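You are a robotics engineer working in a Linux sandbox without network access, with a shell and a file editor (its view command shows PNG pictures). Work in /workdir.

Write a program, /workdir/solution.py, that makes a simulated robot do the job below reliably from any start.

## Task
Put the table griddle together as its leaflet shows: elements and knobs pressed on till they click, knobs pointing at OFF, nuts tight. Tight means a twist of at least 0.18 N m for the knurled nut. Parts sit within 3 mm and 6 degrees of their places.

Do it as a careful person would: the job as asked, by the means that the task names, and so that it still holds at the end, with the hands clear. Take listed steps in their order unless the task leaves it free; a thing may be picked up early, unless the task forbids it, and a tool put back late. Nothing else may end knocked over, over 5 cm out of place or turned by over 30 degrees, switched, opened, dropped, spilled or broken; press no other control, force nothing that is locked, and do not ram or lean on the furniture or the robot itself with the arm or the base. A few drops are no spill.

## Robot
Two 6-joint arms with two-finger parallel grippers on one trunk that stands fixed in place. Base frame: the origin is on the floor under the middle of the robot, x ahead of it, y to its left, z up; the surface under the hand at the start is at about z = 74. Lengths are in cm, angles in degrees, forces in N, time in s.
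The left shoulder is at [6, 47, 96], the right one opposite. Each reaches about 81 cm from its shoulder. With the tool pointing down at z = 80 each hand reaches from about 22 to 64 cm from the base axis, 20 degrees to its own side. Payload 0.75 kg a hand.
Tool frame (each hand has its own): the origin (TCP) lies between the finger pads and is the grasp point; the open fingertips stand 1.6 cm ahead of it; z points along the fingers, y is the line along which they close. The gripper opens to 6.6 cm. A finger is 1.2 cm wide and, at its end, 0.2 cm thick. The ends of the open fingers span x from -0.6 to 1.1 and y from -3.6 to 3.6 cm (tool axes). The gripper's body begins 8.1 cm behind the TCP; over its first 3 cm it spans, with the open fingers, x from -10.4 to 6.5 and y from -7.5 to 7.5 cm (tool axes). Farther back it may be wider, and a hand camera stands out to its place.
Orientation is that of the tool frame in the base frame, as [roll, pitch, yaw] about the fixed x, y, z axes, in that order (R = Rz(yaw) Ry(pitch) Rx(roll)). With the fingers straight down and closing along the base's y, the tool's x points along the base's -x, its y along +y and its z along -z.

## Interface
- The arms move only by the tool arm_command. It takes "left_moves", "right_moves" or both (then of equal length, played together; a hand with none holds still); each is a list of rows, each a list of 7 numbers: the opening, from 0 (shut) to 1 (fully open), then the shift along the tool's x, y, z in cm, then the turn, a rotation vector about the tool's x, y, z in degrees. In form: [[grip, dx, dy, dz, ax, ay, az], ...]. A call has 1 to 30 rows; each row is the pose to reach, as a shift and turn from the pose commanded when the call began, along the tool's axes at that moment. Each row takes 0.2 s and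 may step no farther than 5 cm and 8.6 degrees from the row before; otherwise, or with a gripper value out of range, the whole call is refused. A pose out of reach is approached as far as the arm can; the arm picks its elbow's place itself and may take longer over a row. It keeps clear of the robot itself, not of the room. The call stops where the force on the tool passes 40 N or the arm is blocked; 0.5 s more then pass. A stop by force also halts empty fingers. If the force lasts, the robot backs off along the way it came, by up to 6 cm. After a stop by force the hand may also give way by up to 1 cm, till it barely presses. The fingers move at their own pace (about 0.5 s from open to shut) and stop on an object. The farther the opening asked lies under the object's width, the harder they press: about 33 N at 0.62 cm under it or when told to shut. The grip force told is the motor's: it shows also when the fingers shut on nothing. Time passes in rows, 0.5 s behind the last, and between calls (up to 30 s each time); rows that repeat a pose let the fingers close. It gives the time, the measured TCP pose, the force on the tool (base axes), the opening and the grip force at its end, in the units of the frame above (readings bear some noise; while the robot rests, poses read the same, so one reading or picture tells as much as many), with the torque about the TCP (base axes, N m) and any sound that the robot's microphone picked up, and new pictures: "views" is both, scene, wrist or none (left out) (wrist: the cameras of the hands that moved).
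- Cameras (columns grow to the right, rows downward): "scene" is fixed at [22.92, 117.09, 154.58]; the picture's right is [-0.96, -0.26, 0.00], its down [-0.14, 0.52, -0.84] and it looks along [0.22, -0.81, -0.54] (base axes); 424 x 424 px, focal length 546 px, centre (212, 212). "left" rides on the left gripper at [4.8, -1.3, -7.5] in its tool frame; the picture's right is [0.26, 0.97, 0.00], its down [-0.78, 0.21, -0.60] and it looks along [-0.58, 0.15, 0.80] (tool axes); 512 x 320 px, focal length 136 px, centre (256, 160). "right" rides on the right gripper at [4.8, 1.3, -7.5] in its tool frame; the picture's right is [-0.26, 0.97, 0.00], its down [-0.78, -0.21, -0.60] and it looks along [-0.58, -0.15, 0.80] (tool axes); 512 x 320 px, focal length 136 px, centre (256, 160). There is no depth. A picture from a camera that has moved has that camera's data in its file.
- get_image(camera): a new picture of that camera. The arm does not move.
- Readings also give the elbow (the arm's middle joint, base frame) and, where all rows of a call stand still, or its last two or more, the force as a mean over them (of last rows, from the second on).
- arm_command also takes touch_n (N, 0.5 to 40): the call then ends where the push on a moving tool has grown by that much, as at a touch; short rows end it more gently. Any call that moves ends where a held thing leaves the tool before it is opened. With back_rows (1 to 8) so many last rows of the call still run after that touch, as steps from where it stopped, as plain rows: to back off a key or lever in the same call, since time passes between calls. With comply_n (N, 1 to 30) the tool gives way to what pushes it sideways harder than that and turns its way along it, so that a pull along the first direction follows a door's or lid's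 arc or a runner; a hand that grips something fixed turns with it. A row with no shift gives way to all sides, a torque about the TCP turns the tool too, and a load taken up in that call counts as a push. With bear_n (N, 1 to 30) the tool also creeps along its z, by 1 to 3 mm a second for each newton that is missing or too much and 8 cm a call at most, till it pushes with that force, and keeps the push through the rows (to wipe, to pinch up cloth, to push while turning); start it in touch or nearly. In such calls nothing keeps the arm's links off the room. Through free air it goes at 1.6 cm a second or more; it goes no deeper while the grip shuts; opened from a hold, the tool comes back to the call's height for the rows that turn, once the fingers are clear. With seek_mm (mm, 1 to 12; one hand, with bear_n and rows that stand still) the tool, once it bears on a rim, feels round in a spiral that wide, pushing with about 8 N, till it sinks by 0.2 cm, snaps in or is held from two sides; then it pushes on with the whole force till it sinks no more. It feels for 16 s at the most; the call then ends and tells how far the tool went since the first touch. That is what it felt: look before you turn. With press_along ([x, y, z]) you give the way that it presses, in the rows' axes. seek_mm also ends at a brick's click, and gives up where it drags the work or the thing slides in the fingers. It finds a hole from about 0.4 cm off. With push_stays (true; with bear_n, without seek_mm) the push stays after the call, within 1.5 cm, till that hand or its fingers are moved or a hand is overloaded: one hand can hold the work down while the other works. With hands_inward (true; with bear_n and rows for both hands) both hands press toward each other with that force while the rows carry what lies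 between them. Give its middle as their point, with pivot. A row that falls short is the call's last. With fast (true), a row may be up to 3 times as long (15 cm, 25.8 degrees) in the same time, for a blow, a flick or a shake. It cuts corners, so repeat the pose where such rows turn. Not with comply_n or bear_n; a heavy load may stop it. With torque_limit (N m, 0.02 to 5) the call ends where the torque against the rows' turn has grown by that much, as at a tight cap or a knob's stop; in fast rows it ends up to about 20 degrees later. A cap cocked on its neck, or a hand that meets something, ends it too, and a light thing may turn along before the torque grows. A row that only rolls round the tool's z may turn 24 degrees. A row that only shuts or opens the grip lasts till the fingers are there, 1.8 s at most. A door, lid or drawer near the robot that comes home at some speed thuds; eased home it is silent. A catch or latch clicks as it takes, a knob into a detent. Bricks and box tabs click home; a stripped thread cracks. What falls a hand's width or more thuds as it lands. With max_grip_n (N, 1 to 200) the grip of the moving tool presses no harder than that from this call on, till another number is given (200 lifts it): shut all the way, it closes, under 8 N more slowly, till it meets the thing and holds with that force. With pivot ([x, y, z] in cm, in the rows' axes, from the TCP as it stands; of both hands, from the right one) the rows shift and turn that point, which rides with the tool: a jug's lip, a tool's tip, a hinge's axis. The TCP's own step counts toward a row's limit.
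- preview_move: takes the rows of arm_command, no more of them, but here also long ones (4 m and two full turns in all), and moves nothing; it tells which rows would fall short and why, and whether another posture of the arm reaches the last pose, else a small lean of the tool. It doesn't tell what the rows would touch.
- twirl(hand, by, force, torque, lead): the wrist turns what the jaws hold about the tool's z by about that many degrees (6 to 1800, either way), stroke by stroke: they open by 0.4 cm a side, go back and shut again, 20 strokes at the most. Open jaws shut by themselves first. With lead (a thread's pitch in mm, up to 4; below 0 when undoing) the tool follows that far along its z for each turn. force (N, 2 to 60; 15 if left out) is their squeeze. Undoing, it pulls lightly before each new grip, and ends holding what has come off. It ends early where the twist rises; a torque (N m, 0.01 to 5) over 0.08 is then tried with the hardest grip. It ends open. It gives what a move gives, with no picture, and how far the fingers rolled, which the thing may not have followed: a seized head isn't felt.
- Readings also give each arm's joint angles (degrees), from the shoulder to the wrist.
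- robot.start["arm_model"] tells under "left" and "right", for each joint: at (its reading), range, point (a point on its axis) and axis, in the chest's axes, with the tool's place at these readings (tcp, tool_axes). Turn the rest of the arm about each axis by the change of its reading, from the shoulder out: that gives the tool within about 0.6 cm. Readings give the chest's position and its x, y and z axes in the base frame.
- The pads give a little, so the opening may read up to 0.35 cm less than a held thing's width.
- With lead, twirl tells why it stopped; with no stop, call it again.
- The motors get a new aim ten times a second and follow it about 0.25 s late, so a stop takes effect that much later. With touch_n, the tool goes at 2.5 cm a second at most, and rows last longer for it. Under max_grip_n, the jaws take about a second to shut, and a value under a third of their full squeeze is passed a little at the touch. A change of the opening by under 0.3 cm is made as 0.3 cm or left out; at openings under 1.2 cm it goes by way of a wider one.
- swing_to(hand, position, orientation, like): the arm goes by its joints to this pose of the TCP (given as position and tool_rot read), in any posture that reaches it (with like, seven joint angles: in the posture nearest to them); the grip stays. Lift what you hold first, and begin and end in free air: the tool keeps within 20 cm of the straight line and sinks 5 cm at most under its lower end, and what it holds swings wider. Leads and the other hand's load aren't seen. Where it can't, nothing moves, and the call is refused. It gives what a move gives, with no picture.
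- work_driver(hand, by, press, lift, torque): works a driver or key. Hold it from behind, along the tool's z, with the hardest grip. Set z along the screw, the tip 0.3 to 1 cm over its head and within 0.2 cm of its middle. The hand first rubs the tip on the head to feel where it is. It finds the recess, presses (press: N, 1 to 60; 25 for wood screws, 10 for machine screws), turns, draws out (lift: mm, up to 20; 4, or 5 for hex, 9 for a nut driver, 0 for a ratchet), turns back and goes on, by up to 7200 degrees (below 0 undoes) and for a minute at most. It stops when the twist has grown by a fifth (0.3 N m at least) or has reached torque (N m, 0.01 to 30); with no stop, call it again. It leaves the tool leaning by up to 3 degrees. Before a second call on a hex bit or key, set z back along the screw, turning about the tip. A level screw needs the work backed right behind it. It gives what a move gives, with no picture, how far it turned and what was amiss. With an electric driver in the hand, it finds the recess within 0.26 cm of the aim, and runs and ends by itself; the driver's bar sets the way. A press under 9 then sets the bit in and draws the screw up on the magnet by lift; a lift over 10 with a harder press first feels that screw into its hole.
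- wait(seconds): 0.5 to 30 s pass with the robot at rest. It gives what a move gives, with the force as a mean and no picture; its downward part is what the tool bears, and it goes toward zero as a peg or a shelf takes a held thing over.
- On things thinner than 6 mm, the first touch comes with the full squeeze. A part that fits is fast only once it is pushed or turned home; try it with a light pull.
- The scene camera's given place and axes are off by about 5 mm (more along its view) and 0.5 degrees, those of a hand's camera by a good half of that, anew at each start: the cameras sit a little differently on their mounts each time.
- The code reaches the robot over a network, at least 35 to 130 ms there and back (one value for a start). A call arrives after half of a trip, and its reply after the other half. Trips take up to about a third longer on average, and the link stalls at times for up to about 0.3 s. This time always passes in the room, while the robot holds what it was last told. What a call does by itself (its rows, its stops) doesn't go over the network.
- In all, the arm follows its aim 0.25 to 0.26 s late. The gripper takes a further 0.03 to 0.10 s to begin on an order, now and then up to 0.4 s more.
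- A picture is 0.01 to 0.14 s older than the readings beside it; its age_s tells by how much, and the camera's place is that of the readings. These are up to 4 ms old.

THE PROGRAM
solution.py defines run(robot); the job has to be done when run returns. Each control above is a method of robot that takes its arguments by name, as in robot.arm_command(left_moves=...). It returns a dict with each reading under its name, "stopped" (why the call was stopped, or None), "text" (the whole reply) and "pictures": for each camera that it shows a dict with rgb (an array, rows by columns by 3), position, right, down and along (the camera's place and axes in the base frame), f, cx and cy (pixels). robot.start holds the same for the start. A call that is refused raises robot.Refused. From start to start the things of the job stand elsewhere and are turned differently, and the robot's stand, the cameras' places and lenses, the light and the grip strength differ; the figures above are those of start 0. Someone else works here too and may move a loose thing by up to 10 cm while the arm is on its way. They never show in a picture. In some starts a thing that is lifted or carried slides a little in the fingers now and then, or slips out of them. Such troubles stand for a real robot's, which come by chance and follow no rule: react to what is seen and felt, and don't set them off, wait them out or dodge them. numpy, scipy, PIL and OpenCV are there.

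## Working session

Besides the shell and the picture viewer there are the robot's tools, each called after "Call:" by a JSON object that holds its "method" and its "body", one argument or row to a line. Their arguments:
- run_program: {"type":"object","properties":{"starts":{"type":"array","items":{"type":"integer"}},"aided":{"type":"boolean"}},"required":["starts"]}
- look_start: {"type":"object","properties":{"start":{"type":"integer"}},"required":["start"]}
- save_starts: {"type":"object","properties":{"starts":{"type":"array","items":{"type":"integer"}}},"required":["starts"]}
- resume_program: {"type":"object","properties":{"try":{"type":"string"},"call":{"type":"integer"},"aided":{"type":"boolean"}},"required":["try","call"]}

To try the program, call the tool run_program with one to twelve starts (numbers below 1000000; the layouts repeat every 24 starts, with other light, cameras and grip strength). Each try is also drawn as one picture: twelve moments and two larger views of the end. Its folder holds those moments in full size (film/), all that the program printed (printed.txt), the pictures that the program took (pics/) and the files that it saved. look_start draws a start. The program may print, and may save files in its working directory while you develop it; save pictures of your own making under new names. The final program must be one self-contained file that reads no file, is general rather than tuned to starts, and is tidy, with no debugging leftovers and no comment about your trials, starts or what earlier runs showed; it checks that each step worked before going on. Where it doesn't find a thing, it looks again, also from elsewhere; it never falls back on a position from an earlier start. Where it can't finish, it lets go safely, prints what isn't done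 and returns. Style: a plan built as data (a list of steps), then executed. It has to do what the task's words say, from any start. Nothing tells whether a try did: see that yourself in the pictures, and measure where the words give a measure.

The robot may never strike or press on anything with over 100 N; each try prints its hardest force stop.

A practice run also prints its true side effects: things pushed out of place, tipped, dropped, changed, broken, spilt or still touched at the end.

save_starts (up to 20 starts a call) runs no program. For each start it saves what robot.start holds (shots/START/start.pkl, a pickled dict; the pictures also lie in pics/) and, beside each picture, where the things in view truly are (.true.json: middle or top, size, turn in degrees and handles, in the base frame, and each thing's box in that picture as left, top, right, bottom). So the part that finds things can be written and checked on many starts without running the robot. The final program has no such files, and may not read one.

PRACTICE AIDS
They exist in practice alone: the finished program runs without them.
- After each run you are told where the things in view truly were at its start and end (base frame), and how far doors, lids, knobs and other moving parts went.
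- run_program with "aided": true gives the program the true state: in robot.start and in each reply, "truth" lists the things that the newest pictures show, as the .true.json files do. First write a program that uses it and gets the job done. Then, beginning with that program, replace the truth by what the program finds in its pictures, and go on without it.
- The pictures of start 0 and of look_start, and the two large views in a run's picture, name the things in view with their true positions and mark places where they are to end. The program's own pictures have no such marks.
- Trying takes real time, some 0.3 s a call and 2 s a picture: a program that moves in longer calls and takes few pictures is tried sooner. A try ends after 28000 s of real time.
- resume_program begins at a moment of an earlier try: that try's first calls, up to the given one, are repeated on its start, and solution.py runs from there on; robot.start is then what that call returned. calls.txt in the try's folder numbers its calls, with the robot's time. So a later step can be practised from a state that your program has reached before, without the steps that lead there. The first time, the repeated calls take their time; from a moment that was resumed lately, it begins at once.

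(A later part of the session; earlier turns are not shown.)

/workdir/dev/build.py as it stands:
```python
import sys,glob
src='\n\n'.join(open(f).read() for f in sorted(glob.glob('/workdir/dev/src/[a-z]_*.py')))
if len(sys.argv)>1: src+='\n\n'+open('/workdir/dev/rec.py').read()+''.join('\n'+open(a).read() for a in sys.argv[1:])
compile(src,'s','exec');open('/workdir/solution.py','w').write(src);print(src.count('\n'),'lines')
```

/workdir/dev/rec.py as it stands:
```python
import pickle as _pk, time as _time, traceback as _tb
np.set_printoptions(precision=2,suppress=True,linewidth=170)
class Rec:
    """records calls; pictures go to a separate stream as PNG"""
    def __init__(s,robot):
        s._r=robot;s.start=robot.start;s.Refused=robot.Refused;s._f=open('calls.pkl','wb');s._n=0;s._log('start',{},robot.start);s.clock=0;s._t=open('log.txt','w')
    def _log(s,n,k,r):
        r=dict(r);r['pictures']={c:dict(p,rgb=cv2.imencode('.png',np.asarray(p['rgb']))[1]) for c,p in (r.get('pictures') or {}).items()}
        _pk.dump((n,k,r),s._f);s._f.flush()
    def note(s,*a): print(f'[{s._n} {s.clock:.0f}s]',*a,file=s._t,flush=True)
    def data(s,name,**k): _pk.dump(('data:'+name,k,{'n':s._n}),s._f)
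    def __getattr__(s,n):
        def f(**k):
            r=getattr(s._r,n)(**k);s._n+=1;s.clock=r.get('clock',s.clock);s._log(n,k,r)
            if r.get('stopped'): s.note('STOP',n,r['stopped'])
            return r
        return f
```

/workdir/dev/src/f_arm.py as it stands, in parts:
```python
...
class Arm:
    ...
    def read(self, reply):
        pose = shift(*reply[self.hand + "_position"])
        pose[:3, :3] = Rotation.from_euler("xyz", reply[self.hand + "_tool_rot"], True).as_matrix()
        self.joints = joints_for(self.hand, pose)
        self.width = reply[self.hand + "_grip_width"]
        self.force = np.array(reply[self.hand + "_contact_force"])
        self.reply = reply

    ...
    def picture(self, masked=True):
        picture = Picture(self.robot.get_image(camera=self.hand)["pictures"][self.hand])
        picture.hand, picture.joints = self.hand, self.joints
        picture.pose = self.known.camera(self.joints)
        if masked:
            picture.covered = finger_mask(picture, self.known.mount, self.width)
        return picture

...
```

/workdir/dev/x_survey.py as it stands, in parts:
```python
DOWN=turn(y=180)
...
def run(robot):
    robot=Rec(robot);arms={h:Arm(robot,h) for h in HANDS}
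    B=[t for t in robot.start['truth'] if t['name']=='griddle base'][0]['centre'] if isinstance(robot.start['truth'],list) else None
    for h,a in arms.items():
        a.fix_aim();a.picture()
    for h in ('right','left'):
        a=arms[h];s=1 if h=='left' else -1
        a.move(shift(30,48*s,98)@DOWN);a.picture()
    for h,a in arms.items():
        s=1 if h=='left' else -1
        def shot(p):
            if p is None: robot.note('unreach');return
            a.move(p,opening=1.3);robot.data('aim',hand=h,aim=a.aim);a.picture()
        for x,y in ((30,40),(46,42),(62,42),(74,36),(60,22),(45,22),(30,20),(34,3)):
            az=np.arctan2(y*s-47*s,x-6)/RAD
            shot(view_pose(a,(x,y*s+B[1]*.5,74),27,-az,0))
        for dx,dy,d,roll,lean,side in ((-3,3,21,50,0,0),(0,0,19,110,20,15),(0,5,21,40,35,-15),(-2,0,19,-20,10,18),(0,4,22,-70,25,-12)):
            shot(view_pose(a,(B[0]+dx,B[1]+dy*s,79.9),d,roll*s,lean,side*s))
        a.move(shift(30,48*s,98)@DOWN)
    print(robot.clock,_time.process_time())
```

View /workdir/v/a.png

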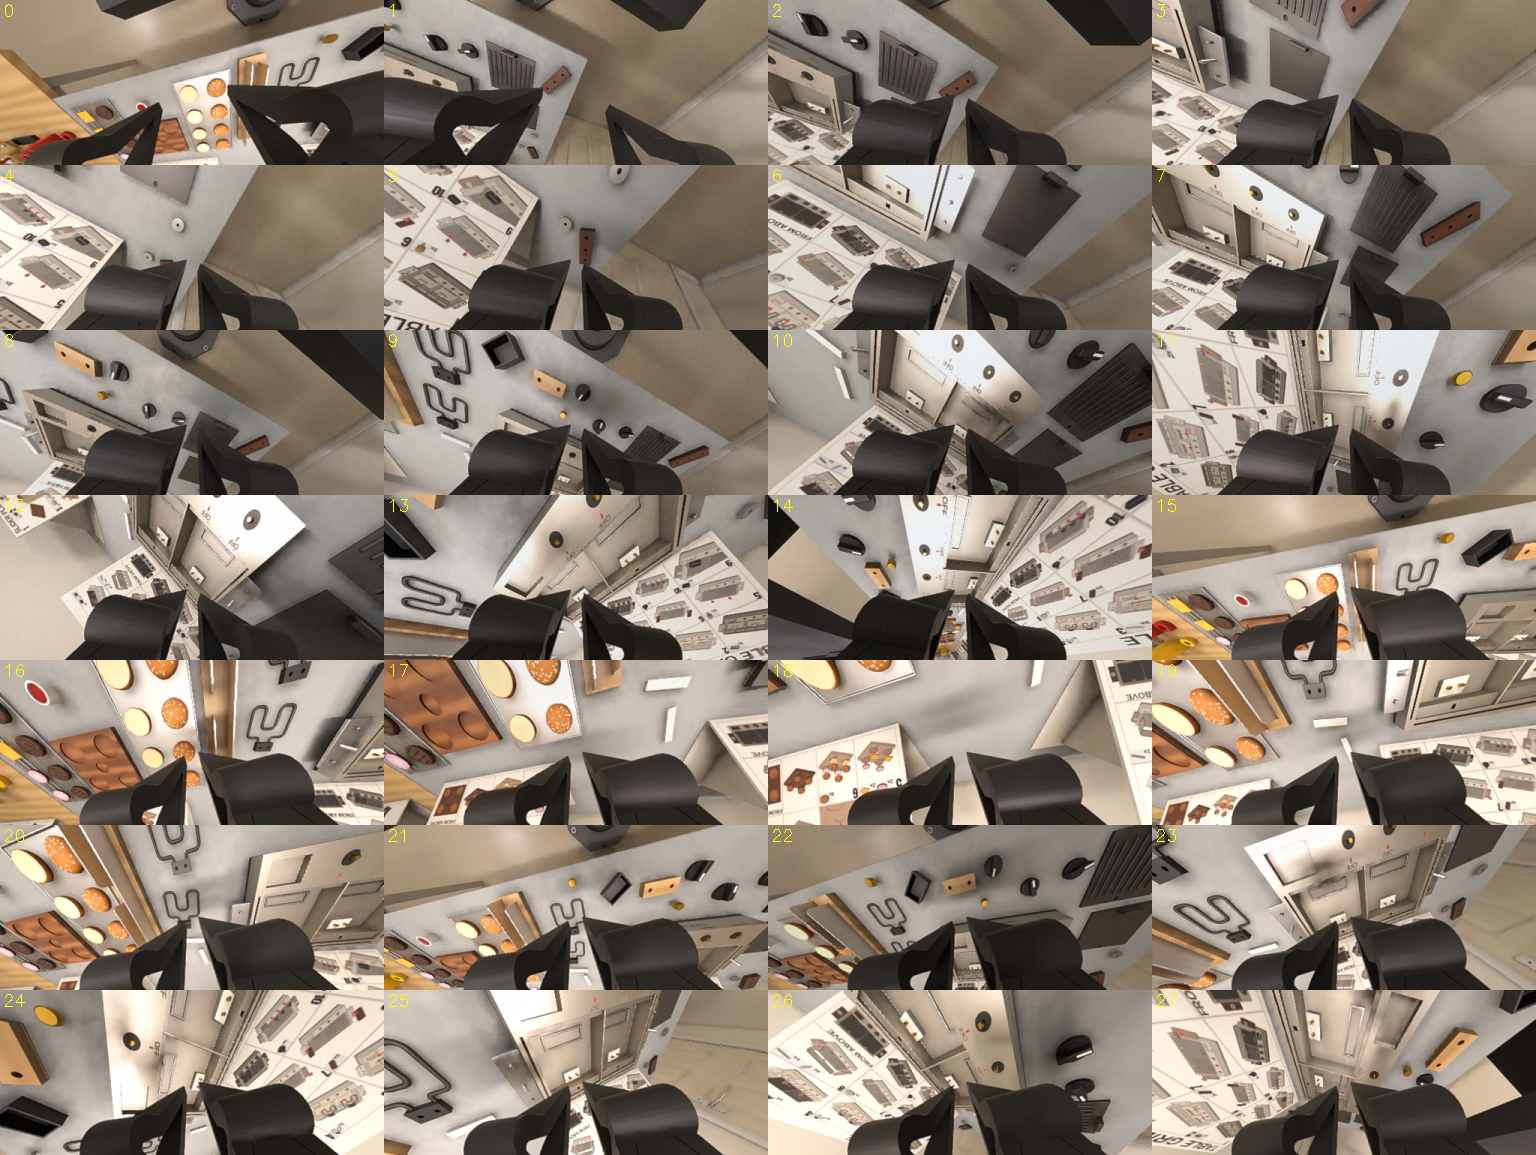

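```bash
cd /workdir/dev; python - <<'E'
s=open('x_survey.py').read()
s=s.replace("((30,40),(46,42),(62,42),(74,36),(60,22),(45,22),(30,20),(34,3))","((32,36),(44,36),(56,36),(68,36),(77,32),(64,20),(50,20),(37,20),(32,4))").replace("27,-az,0)","27,-az-15*s,0)").replace("B[1]*.5","B[1]")
s=s.replace("(-3,3,21,50,0,0),(0,0,19,110,20,15),(0,5,21,40,35,-15),(-2,0,19,-20,10,18),(0,4,22,-70,25,-12)","(-3,3,21,40,0,0),(-3,0,19,110,20,15),(-3,5,21,40,35,-15),(-4,0,19,-20,10,18),(-3,4,22,-70,25,-12)")
s=s.replace("@DOWN);a.picture()","@DOWN);a.picture()").replace("    for h,a in arms.items():\n        s=1","    robot.get_image(camera='scene')\n    for h,a in arms.items():\n        s=1")
open('x_survey.py','w').write(s)
E
python build.py x_survey.py
```

```text
875 lines
```

Call:
{"method": "run_program", "body": {
  "starts": [24,1,2,3,4,5,6,7,8,9,10,11],
  "aided": true
}}

```text
start 24: the program ran to its end; ended at 85 s after 67 calls; force stops 0; side effects: none; picture: runs/007_start24/film.png
truly, at the start (base frame, cm): griddle base middle [54.6, 4.5, 77.5], turned -93.0 degrees; long splash guard middle [44.6, -33.0, 77.7], turned 0.0 degrees; grease cup middle [34.1, -10.6, 75.4], turned -49.0 degrees; ceramic rest middle [60.4, -23.4, 74.6], turned -99.0 degrees; ribbed plate middle [40.1, 30.3, 75.3], turned -90.0 degrees; lock pin middle [30.9, -19.2, 75.5], turned -19.0 degrees; side handle middle [36.7, 42.8, 74.7], turned 61.0 degrees; short splash guard middle [36.9, -36.2, 77.7], turned 0.0 degrees; ceramic rest middle [67.7, -20.9, 74.6], turned 11.0 degrees; flat plate middle [54.3, 34.0, 75.3], turned -88.0 degrees; lock pin middle [39.9, 2.9, 75.5], turned -13.0 degrees; side handle middle [78.0, 41.7, 74.7], turned 113.0 degrees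; short splash guard middle [52.3, -36.2, 77.7], turned 0.0 degrees; heating element middle [39.1, -22.0, 74.7], turned -90.0 degrees; knurled nut middle [64.1, 40.1, 74.6], turned -107.0 degrees; heating element middle [51.3, -24.0, 74.7], turned -97.0 degrees
truly, at the end (base frame, cm): griddle base middle [54.6, 4.5, 77.5], turned -93.0 degrees; long splash guard middle [44.6, -33.0, 77.7], turned 0.0 degrees; grease cup middle [34.1, -10.6, 75.4], turned -49.0 degrees; ceramic rest middle [60.4, -23.4, 74.6], turned -99.0 degrees; ribbed plate middle [40.1, 30.3, 75.3], turned -90.0 degrees; lock pin middle [30.9, -19.2, 75.5], turned -19.0 degrees; side handle middle [36.7, 42.8, 74.7], turned 61.0 degrees; short splash guard middle [36.9, -36.2, 77.7], turned 0.0 degrees; ceramic rest middle [67.7, -20.9, 74.6], turned 11.0 degrees; flat plate middle [54.3, 34.0, 75.3], turned -88.0 degrees; lock pin middle [39.9, 2.9, 75.5], turned -13.0 degrees; side handle middle [78.0, 41.7, 74.7], turned 113.0 degrees; short splash guard middle [52.3, -36.2, 77.7], turned 0.0 degrees; heating element middle [39.1, -22.0, 74.7], turned -90.0 degrees; knurled nut middle [64.1, 40.1, 74.6], turned -107.0 degrees; heating element middle [51.3, -24.0, 74.7], turned -97.0 degrees
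85.2 1.61221104

start 1: the program ran to its end; ended at 87 s after 67 calls; force stops 0; side effects: none; picture: runs/007_start1/film.png
truly, at the start (base frame, cm): griddle base middle [54.1, 1.5, 77.5], turned 92.0 degrees; long splash guard middle [46.4, -37.5, 77.7], turned 0.0 degrees; grease cup middle [39.4, -8.8, 75.4], turned 108.0 degrees; ceramic rest middle [69.2, -37.9, 74.6], turned -3.0 degrees; ribbed plate middle [33.0, 26.5, 75.3], turned -94.0 degrees; lock pin middle [30.8, -18.2, 75.5], turned 145.0 degrees; side handle middle [34.2, 37.8, 74.7], turned 84.0 degrees; short splash guard middle [38.7, -40.6, 77.7], turned 0.0 degrees; ceramic rest middle [63.3, -28.2, 74.6], turned -63.0 degrees; flat plate middle [47.9, 27.7, 75.3], turned -90.0 degrees; lock pin middle [28.3, 16.5, 75.5], turned 101.0 degrees; side handle middle [47.2, 40.6, 74.7], turned -84.0 degrees; short splash guard middle [54.1, -40.7, 77.7], turned 0.0 degrees; heating element middle [31.6, -27.1, 74.7], turned -84.0 degrees; knurled nut middle [55.6, 37.9, 74.6], turned -85.0 degrees; heating element middle [50.4, -27.8, 74.7], turned -55.0 degrees
truly, at the end (base frame, cm): griddle base middle [54.1, 1.5, 77.5], turned 92.0 degrees; long splash guard middle [46.4, -37.5, 77.7], turned 0.0 degrees; grease cup middle [39.4, -8.8, 75.4], turned 108.0 degrees; ceramic rest middle [69.2, -37.9, 74.6], turned -3.0 degrees; ribbed plate middle [33.0, 26.5, 75.3], turned -94.0 degrees; lock pin middle [30.8, -18.2, 75.5], turned 145.0 degrees; side handle middle [34.2, 37.8, 74.7], turned 84.0 degrees; short splash guard middle [38.7, -40.6, 77.7], turned 0.0 degrees; ceramic rest middle [63.3, -28.2, 74.6], turned -63.0 degrees; flat plate middle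 [47.9, 27.7, 75.3], turned -90.0 degrees; side handle middle [47.2, 40.6, 74.7], turned -84.0 degrees; short splash guard middle [54.1, -40.7, 77.7], turned 0.0 degrees; heating element middle [31.6, -27.1, 74.7], turned -84.0 degrees; knurled nut middle [55.6, 37.9, 74.6], turned -85.0 degrees; heating element middle [50.4, -27.8, 74.7], turned -55.0 degrees; knurled nut middle [64.6, 33.8, 74.6], turned 49.0 degrees
87.0 1.41035358

start 2: the program ran to its end; ended at 82 s after 67 calls; force stops 0; side effects: none; picture: runs/007_start2/film.png
truly, at the start (base frame, cm): griddle base middle [53.0, -0.5, 77.5], turned -86.0 degrees; long splash guard middle [44.0, -37.9, 77.7], turned 1.0 degrees; grease cup middle [30.2, -17.5, 75.4], turned 128.0 degrees; ceramic rest middle [62.5, -24.4, 74.6], turned 140.0 degrees; ribbed plate middle [33.5, 25.6, 75.3], turned -84.0 degrees; lock pin middle [37.6, -22.6, 75.5], turned 143.0 degrees; side handle middle [32.1, 39.6, 74.7], turned -122.0 degrees; short splash guard middle [36.4, -41.3, 77.7], turned 1.0 degrees; ceramic rest middle [75.0, -30.2, 74.6], turned 141.0 degrees; flat plate middle [50.6, 27.8, 75.3], turned -86.0 degrees; lock pin middle [37.1, 7.8, 75.5], turned 47.0 degrees; side handle middle [46.5, 37.6, 74.7], turned -91.0 degrees; short splash guard middle [51.8, -41.0, 77.7], turned 1.0 degrees; heating element middle [29.9, -27.4, 74.7], turned 0.0 degrees; knurled nut middle [57.8, 41.6, 74.6], turned 160.0 degrees; heating element middle [47.3, -29.2, 74.7], turned -98.0 degrees
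truly, at the end (base frame, cm): griddle base middle [53.0, -0.5, 77.5], turned -86.0 degrees; long splash guard middle [44.0, -37.9, 77.7], turned 1.0 degrees; grease cup middle [30.2, -17.5, 75.4], turned 128.0 degrees; ribbed plate middle [33.5, 25.6, 75.3], turned -84.0 degrees; lock pin middle [37.6, -22.6, 75.5], turned 143.0 degrees; side handle middle [32.1, 39.6, 74.7], turned -122.0 degrees; short splash guard middle [36.4, -41.3, 77.7], turned 1.0 degrees; ceramic rest middle [75.0, -30.2, 74.6], turned 141.0 degrees; flat plate middle [50.6, 27.8, 75.3], turned -86.0 degrees; lock pin middle [37.1, 7.8, 75.5], turned 47.0 degrees; side handle middle [46.5, 37.6, 74.7], turned -91.0 degrees; heating element middle [29.9, -27.4, 74.7], turned 0.0 degrees; knurled nut middle [57.8, 41.6, 74.6], turned 160.0 degrees; heating element middle [47.3, -29.2, 74.7], turned -98.0 degrees; knurled nut middle [62.8, 36.3, 74.6], turned -148.0 degrees; control knob middle [32.5, 9.6, 75.2], turned -80.0 degrees
82.0 1.448941212

start 3: the program ran to its end; ended at 80 s after 67 calls; force stops 0; side effects: none; picture: runs/007_start3/film.png
truly, at the start (base frame, cm): griddle base middle [54.7, -11.6, 77.5], turned 90.0 degrees; long splash guard middle [40.1, -45.5, 77.7], turned -4.0 degrees; grease cup middle [34.0, -26.7, 75.4], turned -61.0 degrees; ceramic rest middle [64.4, -32.5, 74.6], turned 17.0 degrees; ribbed plate middle [37.8, 16.2, 75.3], turned -167.0 degrees; lock pin middle [36.3, 0.6, 75.5], turned -153.0 degrees; side handle middle [36.4, 28.3, 74.7], turned -94.0 degrees; short splash guard middle [32.2, -48.1, 77.7], turned -4.0 degrees; ceramic rest middle [72.0, -41.3, 74.6], turned 84.0 degrees; flat plate middle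 [53.8, 15.9, 75.3], turned 180.0 degrees; lock pin middle [27.1, -1.4, 75.5], turned -99.0 degrees; side handle middle [48.4, 28.9, 74.7], turned 78.0 degrees; short splash guard middle [47.5, -49.3, 77.7], turned -4.0 degrees; heating element middle [32.7, -36.4, 74.7], turned -90.0 degrees; knurled nut middle [67.6, 31.8, 74.6], turned 43.0 degrees; heating element middle [45.5, -36.4, 74.7], turned -90.0 degrees
truly, at the end (base frame, cm): griddle base middle [54.7, -11.6, 77.5], turned 90.0 degrees; long splash guard middle [40.1, -45.5, 77.7], turned -4.0 degrees; grease cup middle [34.0, -26.7, 75.4], turned -61.0 degrees; ceramic rest middle [64.4, -32.5, 74.6], turned 17.0 degrees; ribbed plate middle [37.8, 16.2, 75.3], turned -167.0 degrees; lock pin middle [36.3, 0.6, 75.5], turned -153.0 degrees; short splash guard middle [32.2, -48.1, 77.7], turned -4.0 degrees; ceramic rest middle [72.0, -41.3, 74.6], turned 84.0 degrees; flat plate middle [53.8, 15.9, 75.3], turned 180.0 degrees; lock pin middle [27.1, -1.4, 75.5], turned -99.0 degrees; side handle middle [48.4, 28.9, 74.7], turned 78.0 degrees; short splash guard middle [47.5, -49.3, 77.7], turned -4.0 degrees; heating element middle [32.7, -36.4, 74.7], turned -90.0 degrees; knurled nut middle [67.6, 31.8, 74.6], turned 43.0 degrees; heating element middle [45.5, -36.4, 74.7], turned -90.0 degrees; knurled nut middle [57.2, 30.2, 74.6], turned 156.0 degrees
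79.9 1.352863061

start 4: the program ran to its end; ended at 88 s after 67 calls; force stops 0; side effects: none; picture: runs/007_start4/film.png
truly, at the start (base frame, cm): griddle base middle [51.2, 10.8, 77.5], turned -92.0 degrees; long splash guard middle [42.8, -27.4, 77.7], turned 2.0 degrees; grease cup middle [28.5, -7.8, 75.4], turned 161.0 degrees; ceramic rest middle [66.3, -23.8, 74.6], turned 3.0 degrees; ribbed plate middle [33.8, 37.5, 75.3], turned -85.0 degrees; lock pin middle [36.6, -9.3, 75.5], turned -134.0 degrees; side handle middle [31.4, 49.1, 74.7], turned -89.0 degrees; short splash guard middle [35.3, -30.9, 77.7], turned 2.0 degrees; ceramic rest middle [61.1, -17.6, 74.6], turned -120.0 degrees; flat plate middle [51.1, 37.0, 75.3], turned -95.0 degrees; lock pin middle [31.1, 12.1, 75.5], turned -84.0 degrees; side handle middle [43.2, 49.7, 74.7], turned -90.0 degrees; short splash guard middle [50.6, -30.3, 77.7], turned 2.0 degrees; heating element middle [32.8, -18.5, 74.7], turned -99.0 degrees; knurled nut middle [61.4, 47.4, 74.6], turned 16.0 degrees; heating element middle [50.6, -17.4, 74.7], turned -80.0 degrees
truly, at the end (base frame, cm): griddle base middle [51.2, 10.8, 77.5], turned -92.0 degrees; long splash guard middle [42.8, -27.4, 77.7], turned 2.0 degrees; grease cup middle [28.5, -7.8, 75.4], turned 161.0 degrees; ceramic rest middle [66.3, -23.8, 74.6], turned 3.0 degrees; ribbed plate middle [33.8, 37.5, 75.3], turned -85.0 degrees; lock pin middle [36.6, -9.3, 75.5], turned -134.0 degrees; side handle middle [31.4, 49.1, 74.7], turned -89.0 degrees; short splash guard middle [35.3, -30.9, 77.7], turned 2.0 degrees; flat plate middle [51.1, 37.0, 75.3], turned -95.0 degrees; lock pin middle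 [31.1, 12.1, 75.5], turned -84.0 degrees; side handle middle [43.2, 49.7, 74.7], turned -90.0 degrees; short splash guard middle [50.6, -30.3, 77.7], turned 2.0 degrees; heating element middle [32.8, -18.5, 74.7], turned -99.0 degrees; knurled nut middle [61.4, 47.4, 74.6], turned 16.0 degrees; heating element middle [50.6, -17.4, 74.7], turned -80.0 degrees; knurled nut middle [68.0, 27.7, 74.6], turned 121.0 degrees
87.4 1.42161967

start 5: the program ran to its end; ended at 84 s after 67 calls; force stops 0; side effects: none; picture: runs/007_start5/film.png
truly, at the start (base frame, cm): griddle base middle [49.7, -10.2, 77.5], turned -90.0 degrees; long splash guard middle [40.6, -46.3, 77.7], turned -1.0 degrees; grease cup middle [34.9, -27.1, 75.4], turned -83.0 degrees; ceramic rest middle [62.2, -37.5, 74.6], turned -158.0 degrees; ribbed plate middle [33.8, 17.0, 75.3], turned -91.0 degrees; lock pin middle [41.6, -37.1, 75.5], turned -62.0 degrees; side handle middle [33.0, 26.7, 74.7], turned -89.0 degrees; short splash guard middle [32.9, -49.3, 77.7], turned -1.0 degrees; ceramic rest middle [71.0, -45.1, 74.6], turned 46.0 degrees; flat plate middle [49.7, 19.1, 75.3], turned -82.0 degrees; lock pin middle [33.4, -8.3, 75.5], turned 40.0 degrees; side handle middle [68.5, 18.8, 74.7], turned 0.0 degrees; short splash guard middle [48.3, -49.6, 77.7], turned -1.0 degrees; heating element middle [32.2, -37.5, 74.7], turned 10.0 degrees; knurled nut middle [43.4, 29.5, 74.6], turned -87.0 degrees; heating element middle [50.0, -34.5, 74.7], turned -91.0 degrees
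truly, at the end (base frame, cm): griddle base middle [49.7, -10.2, 77.5], turned -90.0 degrees; long splash guard middle [40.6, -46.3, 77.7], turned -1.0 degrees; grease cup middle [34.9, -27.1, 75.4], turned -83.0 degrees; ceramic rest middle [62.2, -37.5, 74.6], turned -158.0 degrees; ribbed plate middle [33.8, 17.0, 75.3], turned -91.0 degrees; lock pin middle [41.6, -37.1, 75.5], turned -62.0 degrees; short splash guard middle [32.9, -49.3, 77.7], turned -1.0 degrees; ceramic rest middle [71.0, -45.1, 74.6], turned 46.0 degrees; flat plate middle [49.7, 19.1, 75.3], turned -82.0 degrees; lock pin middle [33.4, -8.3, 75.5], turned 40.0 degrees; side handle middle [68.5, 18.8, 74.7], turned 0.0 degrees; short splash guard middle [48.3, -49.6, 77.7], turned -1.0 degrees; heating element middle [32.2, -37.5, 74.7], turned 10.0 degrees; heating element middle [50.0, -34.5, 74.7], turned -91.0 degrees; knurled nut middle [71.4, 28.0, 74.6], turned 109.0 degrees; control knob middle [30.4, 2.8, 75.2], turned 172.0 degrees
83.7 1.477133091

start 6: the program ran to its end; ended at 89 s after 67 calls; force stops 0; side effects: none; picture: runs/007_start6/film.png
truly, at the start (base frame, cm): griddle base middle [51.9, -1.6, 77.5], turned -94.0 degrees; long splash guard middle [50.9, -35.7, 77.7], turned -4.0 degrees; grease cup middle [30.6, -37.3, 75.4], turned 72.0 degrees; ceramic rest middle [57.4, -24.1, 74.6], turned 161.0 degrees; ribbed plate middle [32.7, 26.4, 75.3], turned -96.0 degrees; lock pin middle [36.0, -7.6, 75.5], turned 25.0 degrees; side handle middle [30.7, 40.0, 74.7], turned -49.0 degrees; short splash guard middle [43.0, -38.3, 77.7], turned -4.0 degrees; ceramic rest middle [58.1, -28.7, 74.6], turned 2.0 degrees; flat plate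 middle [50.4, 27.9, 75.3], turned -88.0 degrees; lock pin middle [36.7, -3.7, 75.5], turned -14.0 degrees; side handle middle [49.7, 39.3, 74.7], turned -102.0 degrees; short splash guard middle [58.4, -39.5, 77.7], turned -4.0 degrees; heating element middle [30.6, -20.7, 74.7], turned -137.0 degrees; knurled nut middle [72.3, 28.3, 74.6], turned -13.0 degrees; heating element middle [45.8, -26.6, 74.7], turned -90.0 degrees
truly, at the end (base frame, cm): griddle base middle [51.9, -1.6, 77.5], turned -94.0 degrees; long splash guard middle [50.9, -35.7, 77.7], turned -4.0 degrees; grease cup middle [30.6, -37.3, 75.4], turned 72.0 degrees; ceramic rest middle [57.4, -24.1, 74.6], turned 161.0 degrees; ribbed plate middle [32.7, 26.4, 75.3], turned -96.0 degrees; lock pin middle [36.0, -7.6, 75.5], turned 25.0 degrees; side handle middle [30.7, 40.0, 74.7], turned -49.0 degrees; short splash guard middle [43.0, -38.3, 77.7], turned -4.0 degrees; ceramic rest middle [58.1, -28.7, 74.6], turned 2.0 degrees; flat plate middle [50.4, 27.9, 75.3], turned -88.0 degrees; lock pin middle [36.7, -3.7, 75.5], turned -14.0 degrees; side handle middle [49.7, 39.3, 74.7], turned -102.0 degrees; short splash guard middle [58.4, -39.5, 77.7], turned -4.0 degrees; heating element middle [30.6, -20.7, 74.7], turned -137.0 degrees; knurled nut middle [72.3, 28.3, 74.6], turned -13.0 degrees; heating element middle [45.8, -26.6, 74.7], turned -90.0 degrees
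89.4 1.425735373

start 7: the program ran to its end; ended at 86 s after 67 calls; force stops 0; side effects: none; picture: runs/007_start7/film.png
truly, at the start (base frame, cm): griddle base middle [54.6, 4.8, 77.5], turned -90.0 degrees; long splash guard middle [52.2, -31.3, 77.7], turned 1.0 degrees; grease cup middle [37.6, -10.7, 75.4], turned -47.0 degrees; ceramic rest middle [68.4, -23.9, 74.6], turned -74.0 degrees; ribbed plate middle [35.3, 30.7, 75.3], turned -89.0 degrees; lock pin middle [68.3, -13.6, 75.5], turned -13.0 degrees; side handle middle [36.4, 41.7, 74.7], turned -77.0 degrees; short splash guard middle [44.5, -34.6, 77.7], turned 1.0 degrees; ceramic rest middle [61.4, -20.4, 74.6], turned -15.0 degrees; flat plate middle [52.6, 31.2, 75.3], turned -83.0 degrees; lock pin middle [40.7, -4.0, 75.5], turned 151.0 degrees; side handle middle [51.1, 44.6, 74.7], turned -142.0 degrees; short splash guard middle [59.9, -34.4, 77.7], turned 1.0 degrees; heating element middle [39.0, -22.7, 74.7], turned -85.0 degrees; knurled nut middle [62.8, 45.4, 74.6], turned 126.0 degrees; heating element middle [50.5, -21.4, 74.7], turned -90.0 degrees
truly, at the end (base frame, cm): griddle base middle [54.6, 4.8, 77.5], turned -90.0 degrees; long splash guard middle [52.2, -31.3, 77.7], turned 1.0 degrees; grease cup middle [37.6, -10.7, 75.4], turned -47.0 degrees; ceramic rest middle [68.4, -23.9, 74.6], turned -74.0 degrees; ribbed plate middle [35.3, 30.7, 75.3], turned -89.0 degrees; lock pin middle [68.3, -13.6, 75.5], turned -13.0 degrees; side handle middle [36.4, 41.7, 74.7], turned -77.0 degrees; short splash guard middle [44.5, -34.6, 77.7], turned 1.0 degrees; ceramic rest middle [61.4, -20.4, 74.6], turned -15.0 degrees; flat plate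 middle [52.6, 31.2, 75.3], turned -83.0 degrees; lock pin middle [40.7, -4.0, 75.5], turned 151.0 degrees; side handle middle [51.1, 44.6, 74.7], turned -142.0 degrees; short splash guard middle [59.9, -34.4, 77.7], turned 1.0 degrees; heating element middle [39.0, -22.7, 74.7], turned -85.0 degrees; knurled nut middle [62.8, 45.4, 74.6], turned 126.0 degrees; heating element middle [50.5, -21.4, 74.7], turned -90.0 degrees
86.0 1.424844951

start 8: the program ran to its end; ended at 82 s after 67 calls; force stops 0; side effects: none; picture: runs/007_start8/film.png
truly, at the start (base frame, cm): griddle base middle [56.9, -6.4, 77.5], turned -98.0 degrees; long splash guard middle [52.6, -41.2, 77.7], turned 1.0 degrees; grease cup middle [35.5, -21.7, 75.4], turned -104.0 degrees; ceramic rest middle [75.1, -39.2, 74.6], turned -40.0 degrees; ribbed plate middle [39.2, 21.9, 75.3], turned -99.0 degrees; lock pin middle [36.0, -6.6, 75.5], turned -161.0 degrees; side handle middle [35.7, 34.6, 74.7], turned -103.0 degrees; short splash guard middle [45.0, -44.6, 77.7], turned 1.0 degrees; ceramic rest middle [67.8, -32.9, 74.6], turned 19.0 degrees; flat plate middle [55.2, 21.1, 75.3], turned -99.0 degrees; lock pin middle [41.4, -20.4, 75.5], turned -35.0 degrees; side handle middle [52.8, 34.7, 74.7], turned -80.0 degrees; short splash guard middle [60.3, -44.2, 77.7], turned 1.0 degrees; heating element middle [38.0, -31.7, 74.7], turned 85.0 degrees; knurled nut middle [66.2, 23.2, 74.6], turned 63.0 degrees; heating element middle [51.7, -32.3, 74.7], turned -79.0 degrees
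truly, at the end (base frame, cm): griddle base middle [56.9, -6.4, 77.5], turned -98.0 degrees; long splash guard middle [52.6, -41.2, 77.7], turned 1.0 degrees; grease cup middle [35.5, -21.7, 75.4], turned -104.0 degrees; ceramic rest middle [75.1, -39.2, 74.6], turned -40.0 degrees; ribbed plate middle [39.2, 21.9, 75.3], turned -99.0 degrees; lock pin middle [36.0, -6.6, 75.5], turned -161.0 degrees; side handle middle [35.7, 34.6, 74.7], turned -103.0 degrees; short splash guard middle [45.0, -44.6, 77.7], turned 1.0 degrees; ceramic rest middle [67.8, -32.9, 74.6], turned 19.0 degrees; flat plate middle [55.2, 21.1, 75.3], turned -99.0 degrees; lock pin middle [41.4, -20.4, 75.5], turned -35.0 degrees; side handle middle [52.8, 34.7, 74.7], turned -80.0 degrees; short splash guard middle [60.3, -44.2, 77.7], turned 1.0 degrees; heating element middle [38.0, -31.7, 74.7], turned 85.0 degrees; knurled nut middle [66.2, 23.2, 74.6], turned 63.0 degrees; heating element middle [51.7, -32.3, 74.7], turned -79.0 degrees
82.1 1.368588291

start 9: the program ran to its end; ended at 86 s after 67 calls; force stops 0; side effects: none; picture: runs/007_start9/film.png
truly, at the start (base frame, cm): griddle base middle [53.2, -0.4, 77.5], turned -90.0 degrees; long splash guard middle [43.9, -35.4, 77.7], turned 0.0 degrees; grease cup middle [35.4, -15.8, 75.4], turned -27.0 degrees; ceramic rest middle [26.8, -37.4, 74.6], turned 79.0 degrees; ribbed plate middle [33.0, 25.5, 75.3], turned -90.0 degrees; lock pin middle [39.6, 7.5, 75.5], turned 43.0 degrees; side handle middle [30.9, 37.5, 74.7], turned -61.0 degrees; short splash guard middle [36.2, -38.6, 77.7], turned 0.0 degrees; ceramic rest middle [68.5, -27.9, 74.6], turned 28.0 degrees; flat plate middle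 [50.3, 25.1, 75.3], turned -88.0 degrees; lock pin middle [34.8, 2.4, 75.5], turned 168.0 degrees; side handle middle [47.0, 38.5, 74.7], turned -18.0 degrees; short splash guard middle [51.6, -38.6, 77.7], turned 0.0 degrees; heating element middle [32.7, -26.4, 74.7], turned -90.0 degrees; knurled nut middle [60.0, 37.3, 74.6], turned 147.0 degrees; heating element middle [45.1, -27.2, 74.7], turned 90.0 degrees
truly, at the end (base frame, cm): griddle base middle [53.2, -0.4, 77.5], turned -90.0 degrees; long splash guard middle [43.9, -35.4, 77.7], turned 0.0 degrees; grease cup middle [35.4, -15.8, 75.4], turned -27.0 degrees; ceramic rest middle [26.8, -37.4, 74.6], turned 79.0 degrees; ribbed plate middle [33.0, 25.5, 75.3], turned -90.0 degrees; lock pin middle [39.6, 7.5, 75.5], turned 43.0 degrees; side handle middle [30.9, 37.5, 74.7], turned -61.0 degrees; short splash guard middle [36.2, -38.6, 77.7], turned 0.0 degrees; ceramic rest middle [68.5, -27.9, 74.6], turned 28.0 degrees; flat plate middle [50.3, 25.1, 75.3], turned -88.0 degrees; lock pin middle [34.8, 2.4, 75.5], turned 168.0 degrees; side handle middle [47.0, 38.5, 74.7], turned -18.0 degrees; short splash guard middle [51.6, -38.6, 77.7], turned 0.0 degrees; heating element middle [32.7, -26.4, 74.7], turned -90.0 degrees; knurled nut middle [60.0, 37.3, 74.6], turned 147.0 degrees; heating element middle [45.1, -27.2, 74.7], turned 90.0 degrees
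86.3 1.310176461

start 10: the program ran to its end; ended at 82 s after 67 calls; force stops 0; side effects: none; picture: runs/007_start10/film.png
truly, at the start (base frame, cm): griddle base middle [51.4, 7.8, 77.5], turned -93.0 degrees; long splash guard middle [41.1, -25.5, 77.7], turned 0.0 degrees; grease cup middle [28.0, -4.0, 75.4], turned 94.0 degrees; ceramic rest middle [58.4, -17.4, 74.6], turned 48.0 degrees; ribbed plate middle [33.7, 36.4, 75.3], turned -101.0 degrees; lock pin middle [35.6, 3.4, 75.5], turned -162.0 degrees; side handle middle [34.1, 47.4, 74.7], turned -89.0 degrees; short splash guard middle [33.4, -28.7, 77.7], turned 0.0 degrees; ceramic rest middle [69.3, -18.8, 74.6], turned 64.0 degrees; flat plate middle [49.8, 37.0, 75.3], turned -89.0 degrees; lock pin middle [36.7, -3.6, 75.5], turned -75.0 degrees; side handle middle [51.8, 49.2, 74.7], turned -71.0 degrees; short splash guard middle [48.8, -28.7, 77.7], turned 0.0 degrees; heating element middle [31.8, -16.5, 74.7], turned 76.0 degrees; knurled nut middle [67.5, 37.7, 74.6], turned 125.0 degrees; heating element middle [45.0, -17.1, 74.7], turned -93.0 degrees
truly, at the end (base frame, cm): griddle base middle [51.4, 7.8, 77.5], turned -93.0 degrees; long splash guard middle [41.1, -25.5, 77.7], turned 0.0 degrees; grease cup middle [28.0, -4.0, 75.4], turned 94.0 degrees; ceramic rest middle [58.4, -17.4, 74.6], turned 48.0 degrees; ribbed plate middle [33.7, 36.4, 75.3], turned -101.0 degrees; lock pin middle [35.6, 3.4, 75.5], turned -162.0 degrees; side handle middle [34.1, 47.4, 74.7], turned -89.0 degrees; short splash guard middle [33.4, -28.7, 77.7], turned 0.0 degrees; ceramic rest middle [69.3, -18.8, 74.6], turned 64.0 degrees; flat plate middle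 [49.8, 37.0, 75.3], turned -89.0 degrees; lock pin middle [36.7, -3.6, 75.5], turned -75.0 degrees; side handle middle [51.8, 49.2, 74.7], turned -71.0 degrees; short splash guard middle [48.8, -28.7, 77.7], turned 0.0 degrees; heating element middle [31.8, -16.5, 74.7], turned 76.0 degrees; knurled nut middle [67.5, 37.7, 74.6], turned 125.0 degrees; heating element middle [45.0, -17.1, 74.7], turned -93.0 degrees
81.7 1.36989587

start 11: the program ran to its end; ended at 84 s after 67 calls; force stops 0; side effects: none; picture: runs/007_start11/film.png
truly, at the start (base frame, cm): griddle base middle [58.3, 5.9, 77.5], turned -89.0 degrees; long splash guard middle [50.5, -30.8, 77.7], turned 0.0 degrees; grease cup middle [31.9, -16.7, 75.4], turned 168.0 degrees; ceramic rest middle [32.4, -32.6, 74.6], turned -104.0 degrees; ribbed plate middle [36.4, 30.3, 75.3], turned -93.0 degrees; lock pin middle [39.2, 0.4, 75.5], turned 67.0 degrees; side handle middle [37.3, 43.7, 74.7], turned -109.0 degrees; short splash guard middle [42.8, -34.0, 77.7], turned 0.0 degrees; ceramic rest middle [44.1, -1.8, 74.6], turned -73.0 degrees; flat plate middle [55.4, 32.1, 75.3], turned -90.0 degrees; lock pin middle [40.5, 18.1, 75.5], turned -42.0 degrees; side handle middle [54.0, 45.3, 74.7], turned -86.0 degrees; short splash guard middle [58.2, -34.0, 77.7], turned 0.0 degrees; heating element middle [42.7, -19.9, 74.7], turned 63.0 degrees; knurled nut middle [74.2, 42.6, 74.6], turned -118.0 degrees; heating element middle [60.7, -20.1, 74.7], turned -53.0 degrees
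truly, at the end (base frame, cm): griddle base middle [58.3, 5.9, 77.5], turned -89.0 degrees; long splash guard middle [50.5, -30.8, 77.7], turned 0.0 degrees; grease cup middle [31.9, -16.7, 75.4], turned 168.0 degrees; ceramic rest middle [32.4, -32.6, 74.6], turned -104.0 degrees; ribbed plate middle [36.4, 30.3, 75.3], turned -93.0 degrees; lock pin middle [39.2, 0.4, 75.5], turned 67.0 degrees; side handle middle [37.3, 43.7, 74.7], turned -109.0 degrees; short splash guard middle [42.8, -34.0, 77.7], turned 0.0 degrees; ceramic rest middle [44.1, -1.8, 74.6], turned -73.0 degrees; flat plate middle [55.4, 32.1, 75.3], turned -90.0 degrees; side handle middle [54.0, 45.3, 74.7], turned -86.0 degrees; short splash guard middle [58.2, -34.0, 77.7], turned 0.0 degrees; heating element middle [42.7, -19.9, 74.7], turned 63.0 degrees; knurled nut middle [74.2, 42.6, 74.6], turned -118.0 degrees; heating element middle [60.7, -20.1, 74.7], turned -53.0 degrees; knurled nut middle [71.6, 30.7, 74.6], turned -177.0 degrees
84.1 1.392695481
```

```bash
df -h /workdir | tail -1; du -sh /workdir/runs/007_start1; ls -la --time-style=full-iso /workdir/runs/007_start*/calls.pkl | awk '{print $7}' | cut -c1-8 | tr '\n' ' '
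```

```text
/dev/vda        252G  2.0G   80G   3% /
22M	/workdir/runs/007_start1
02:03:13 02:03:22 02:03:16 02:02:38 02:02:36 02:02:06 02:03:19 02:02:07 02:02:18 02:02:47 02:02:42 02:02:10 
```

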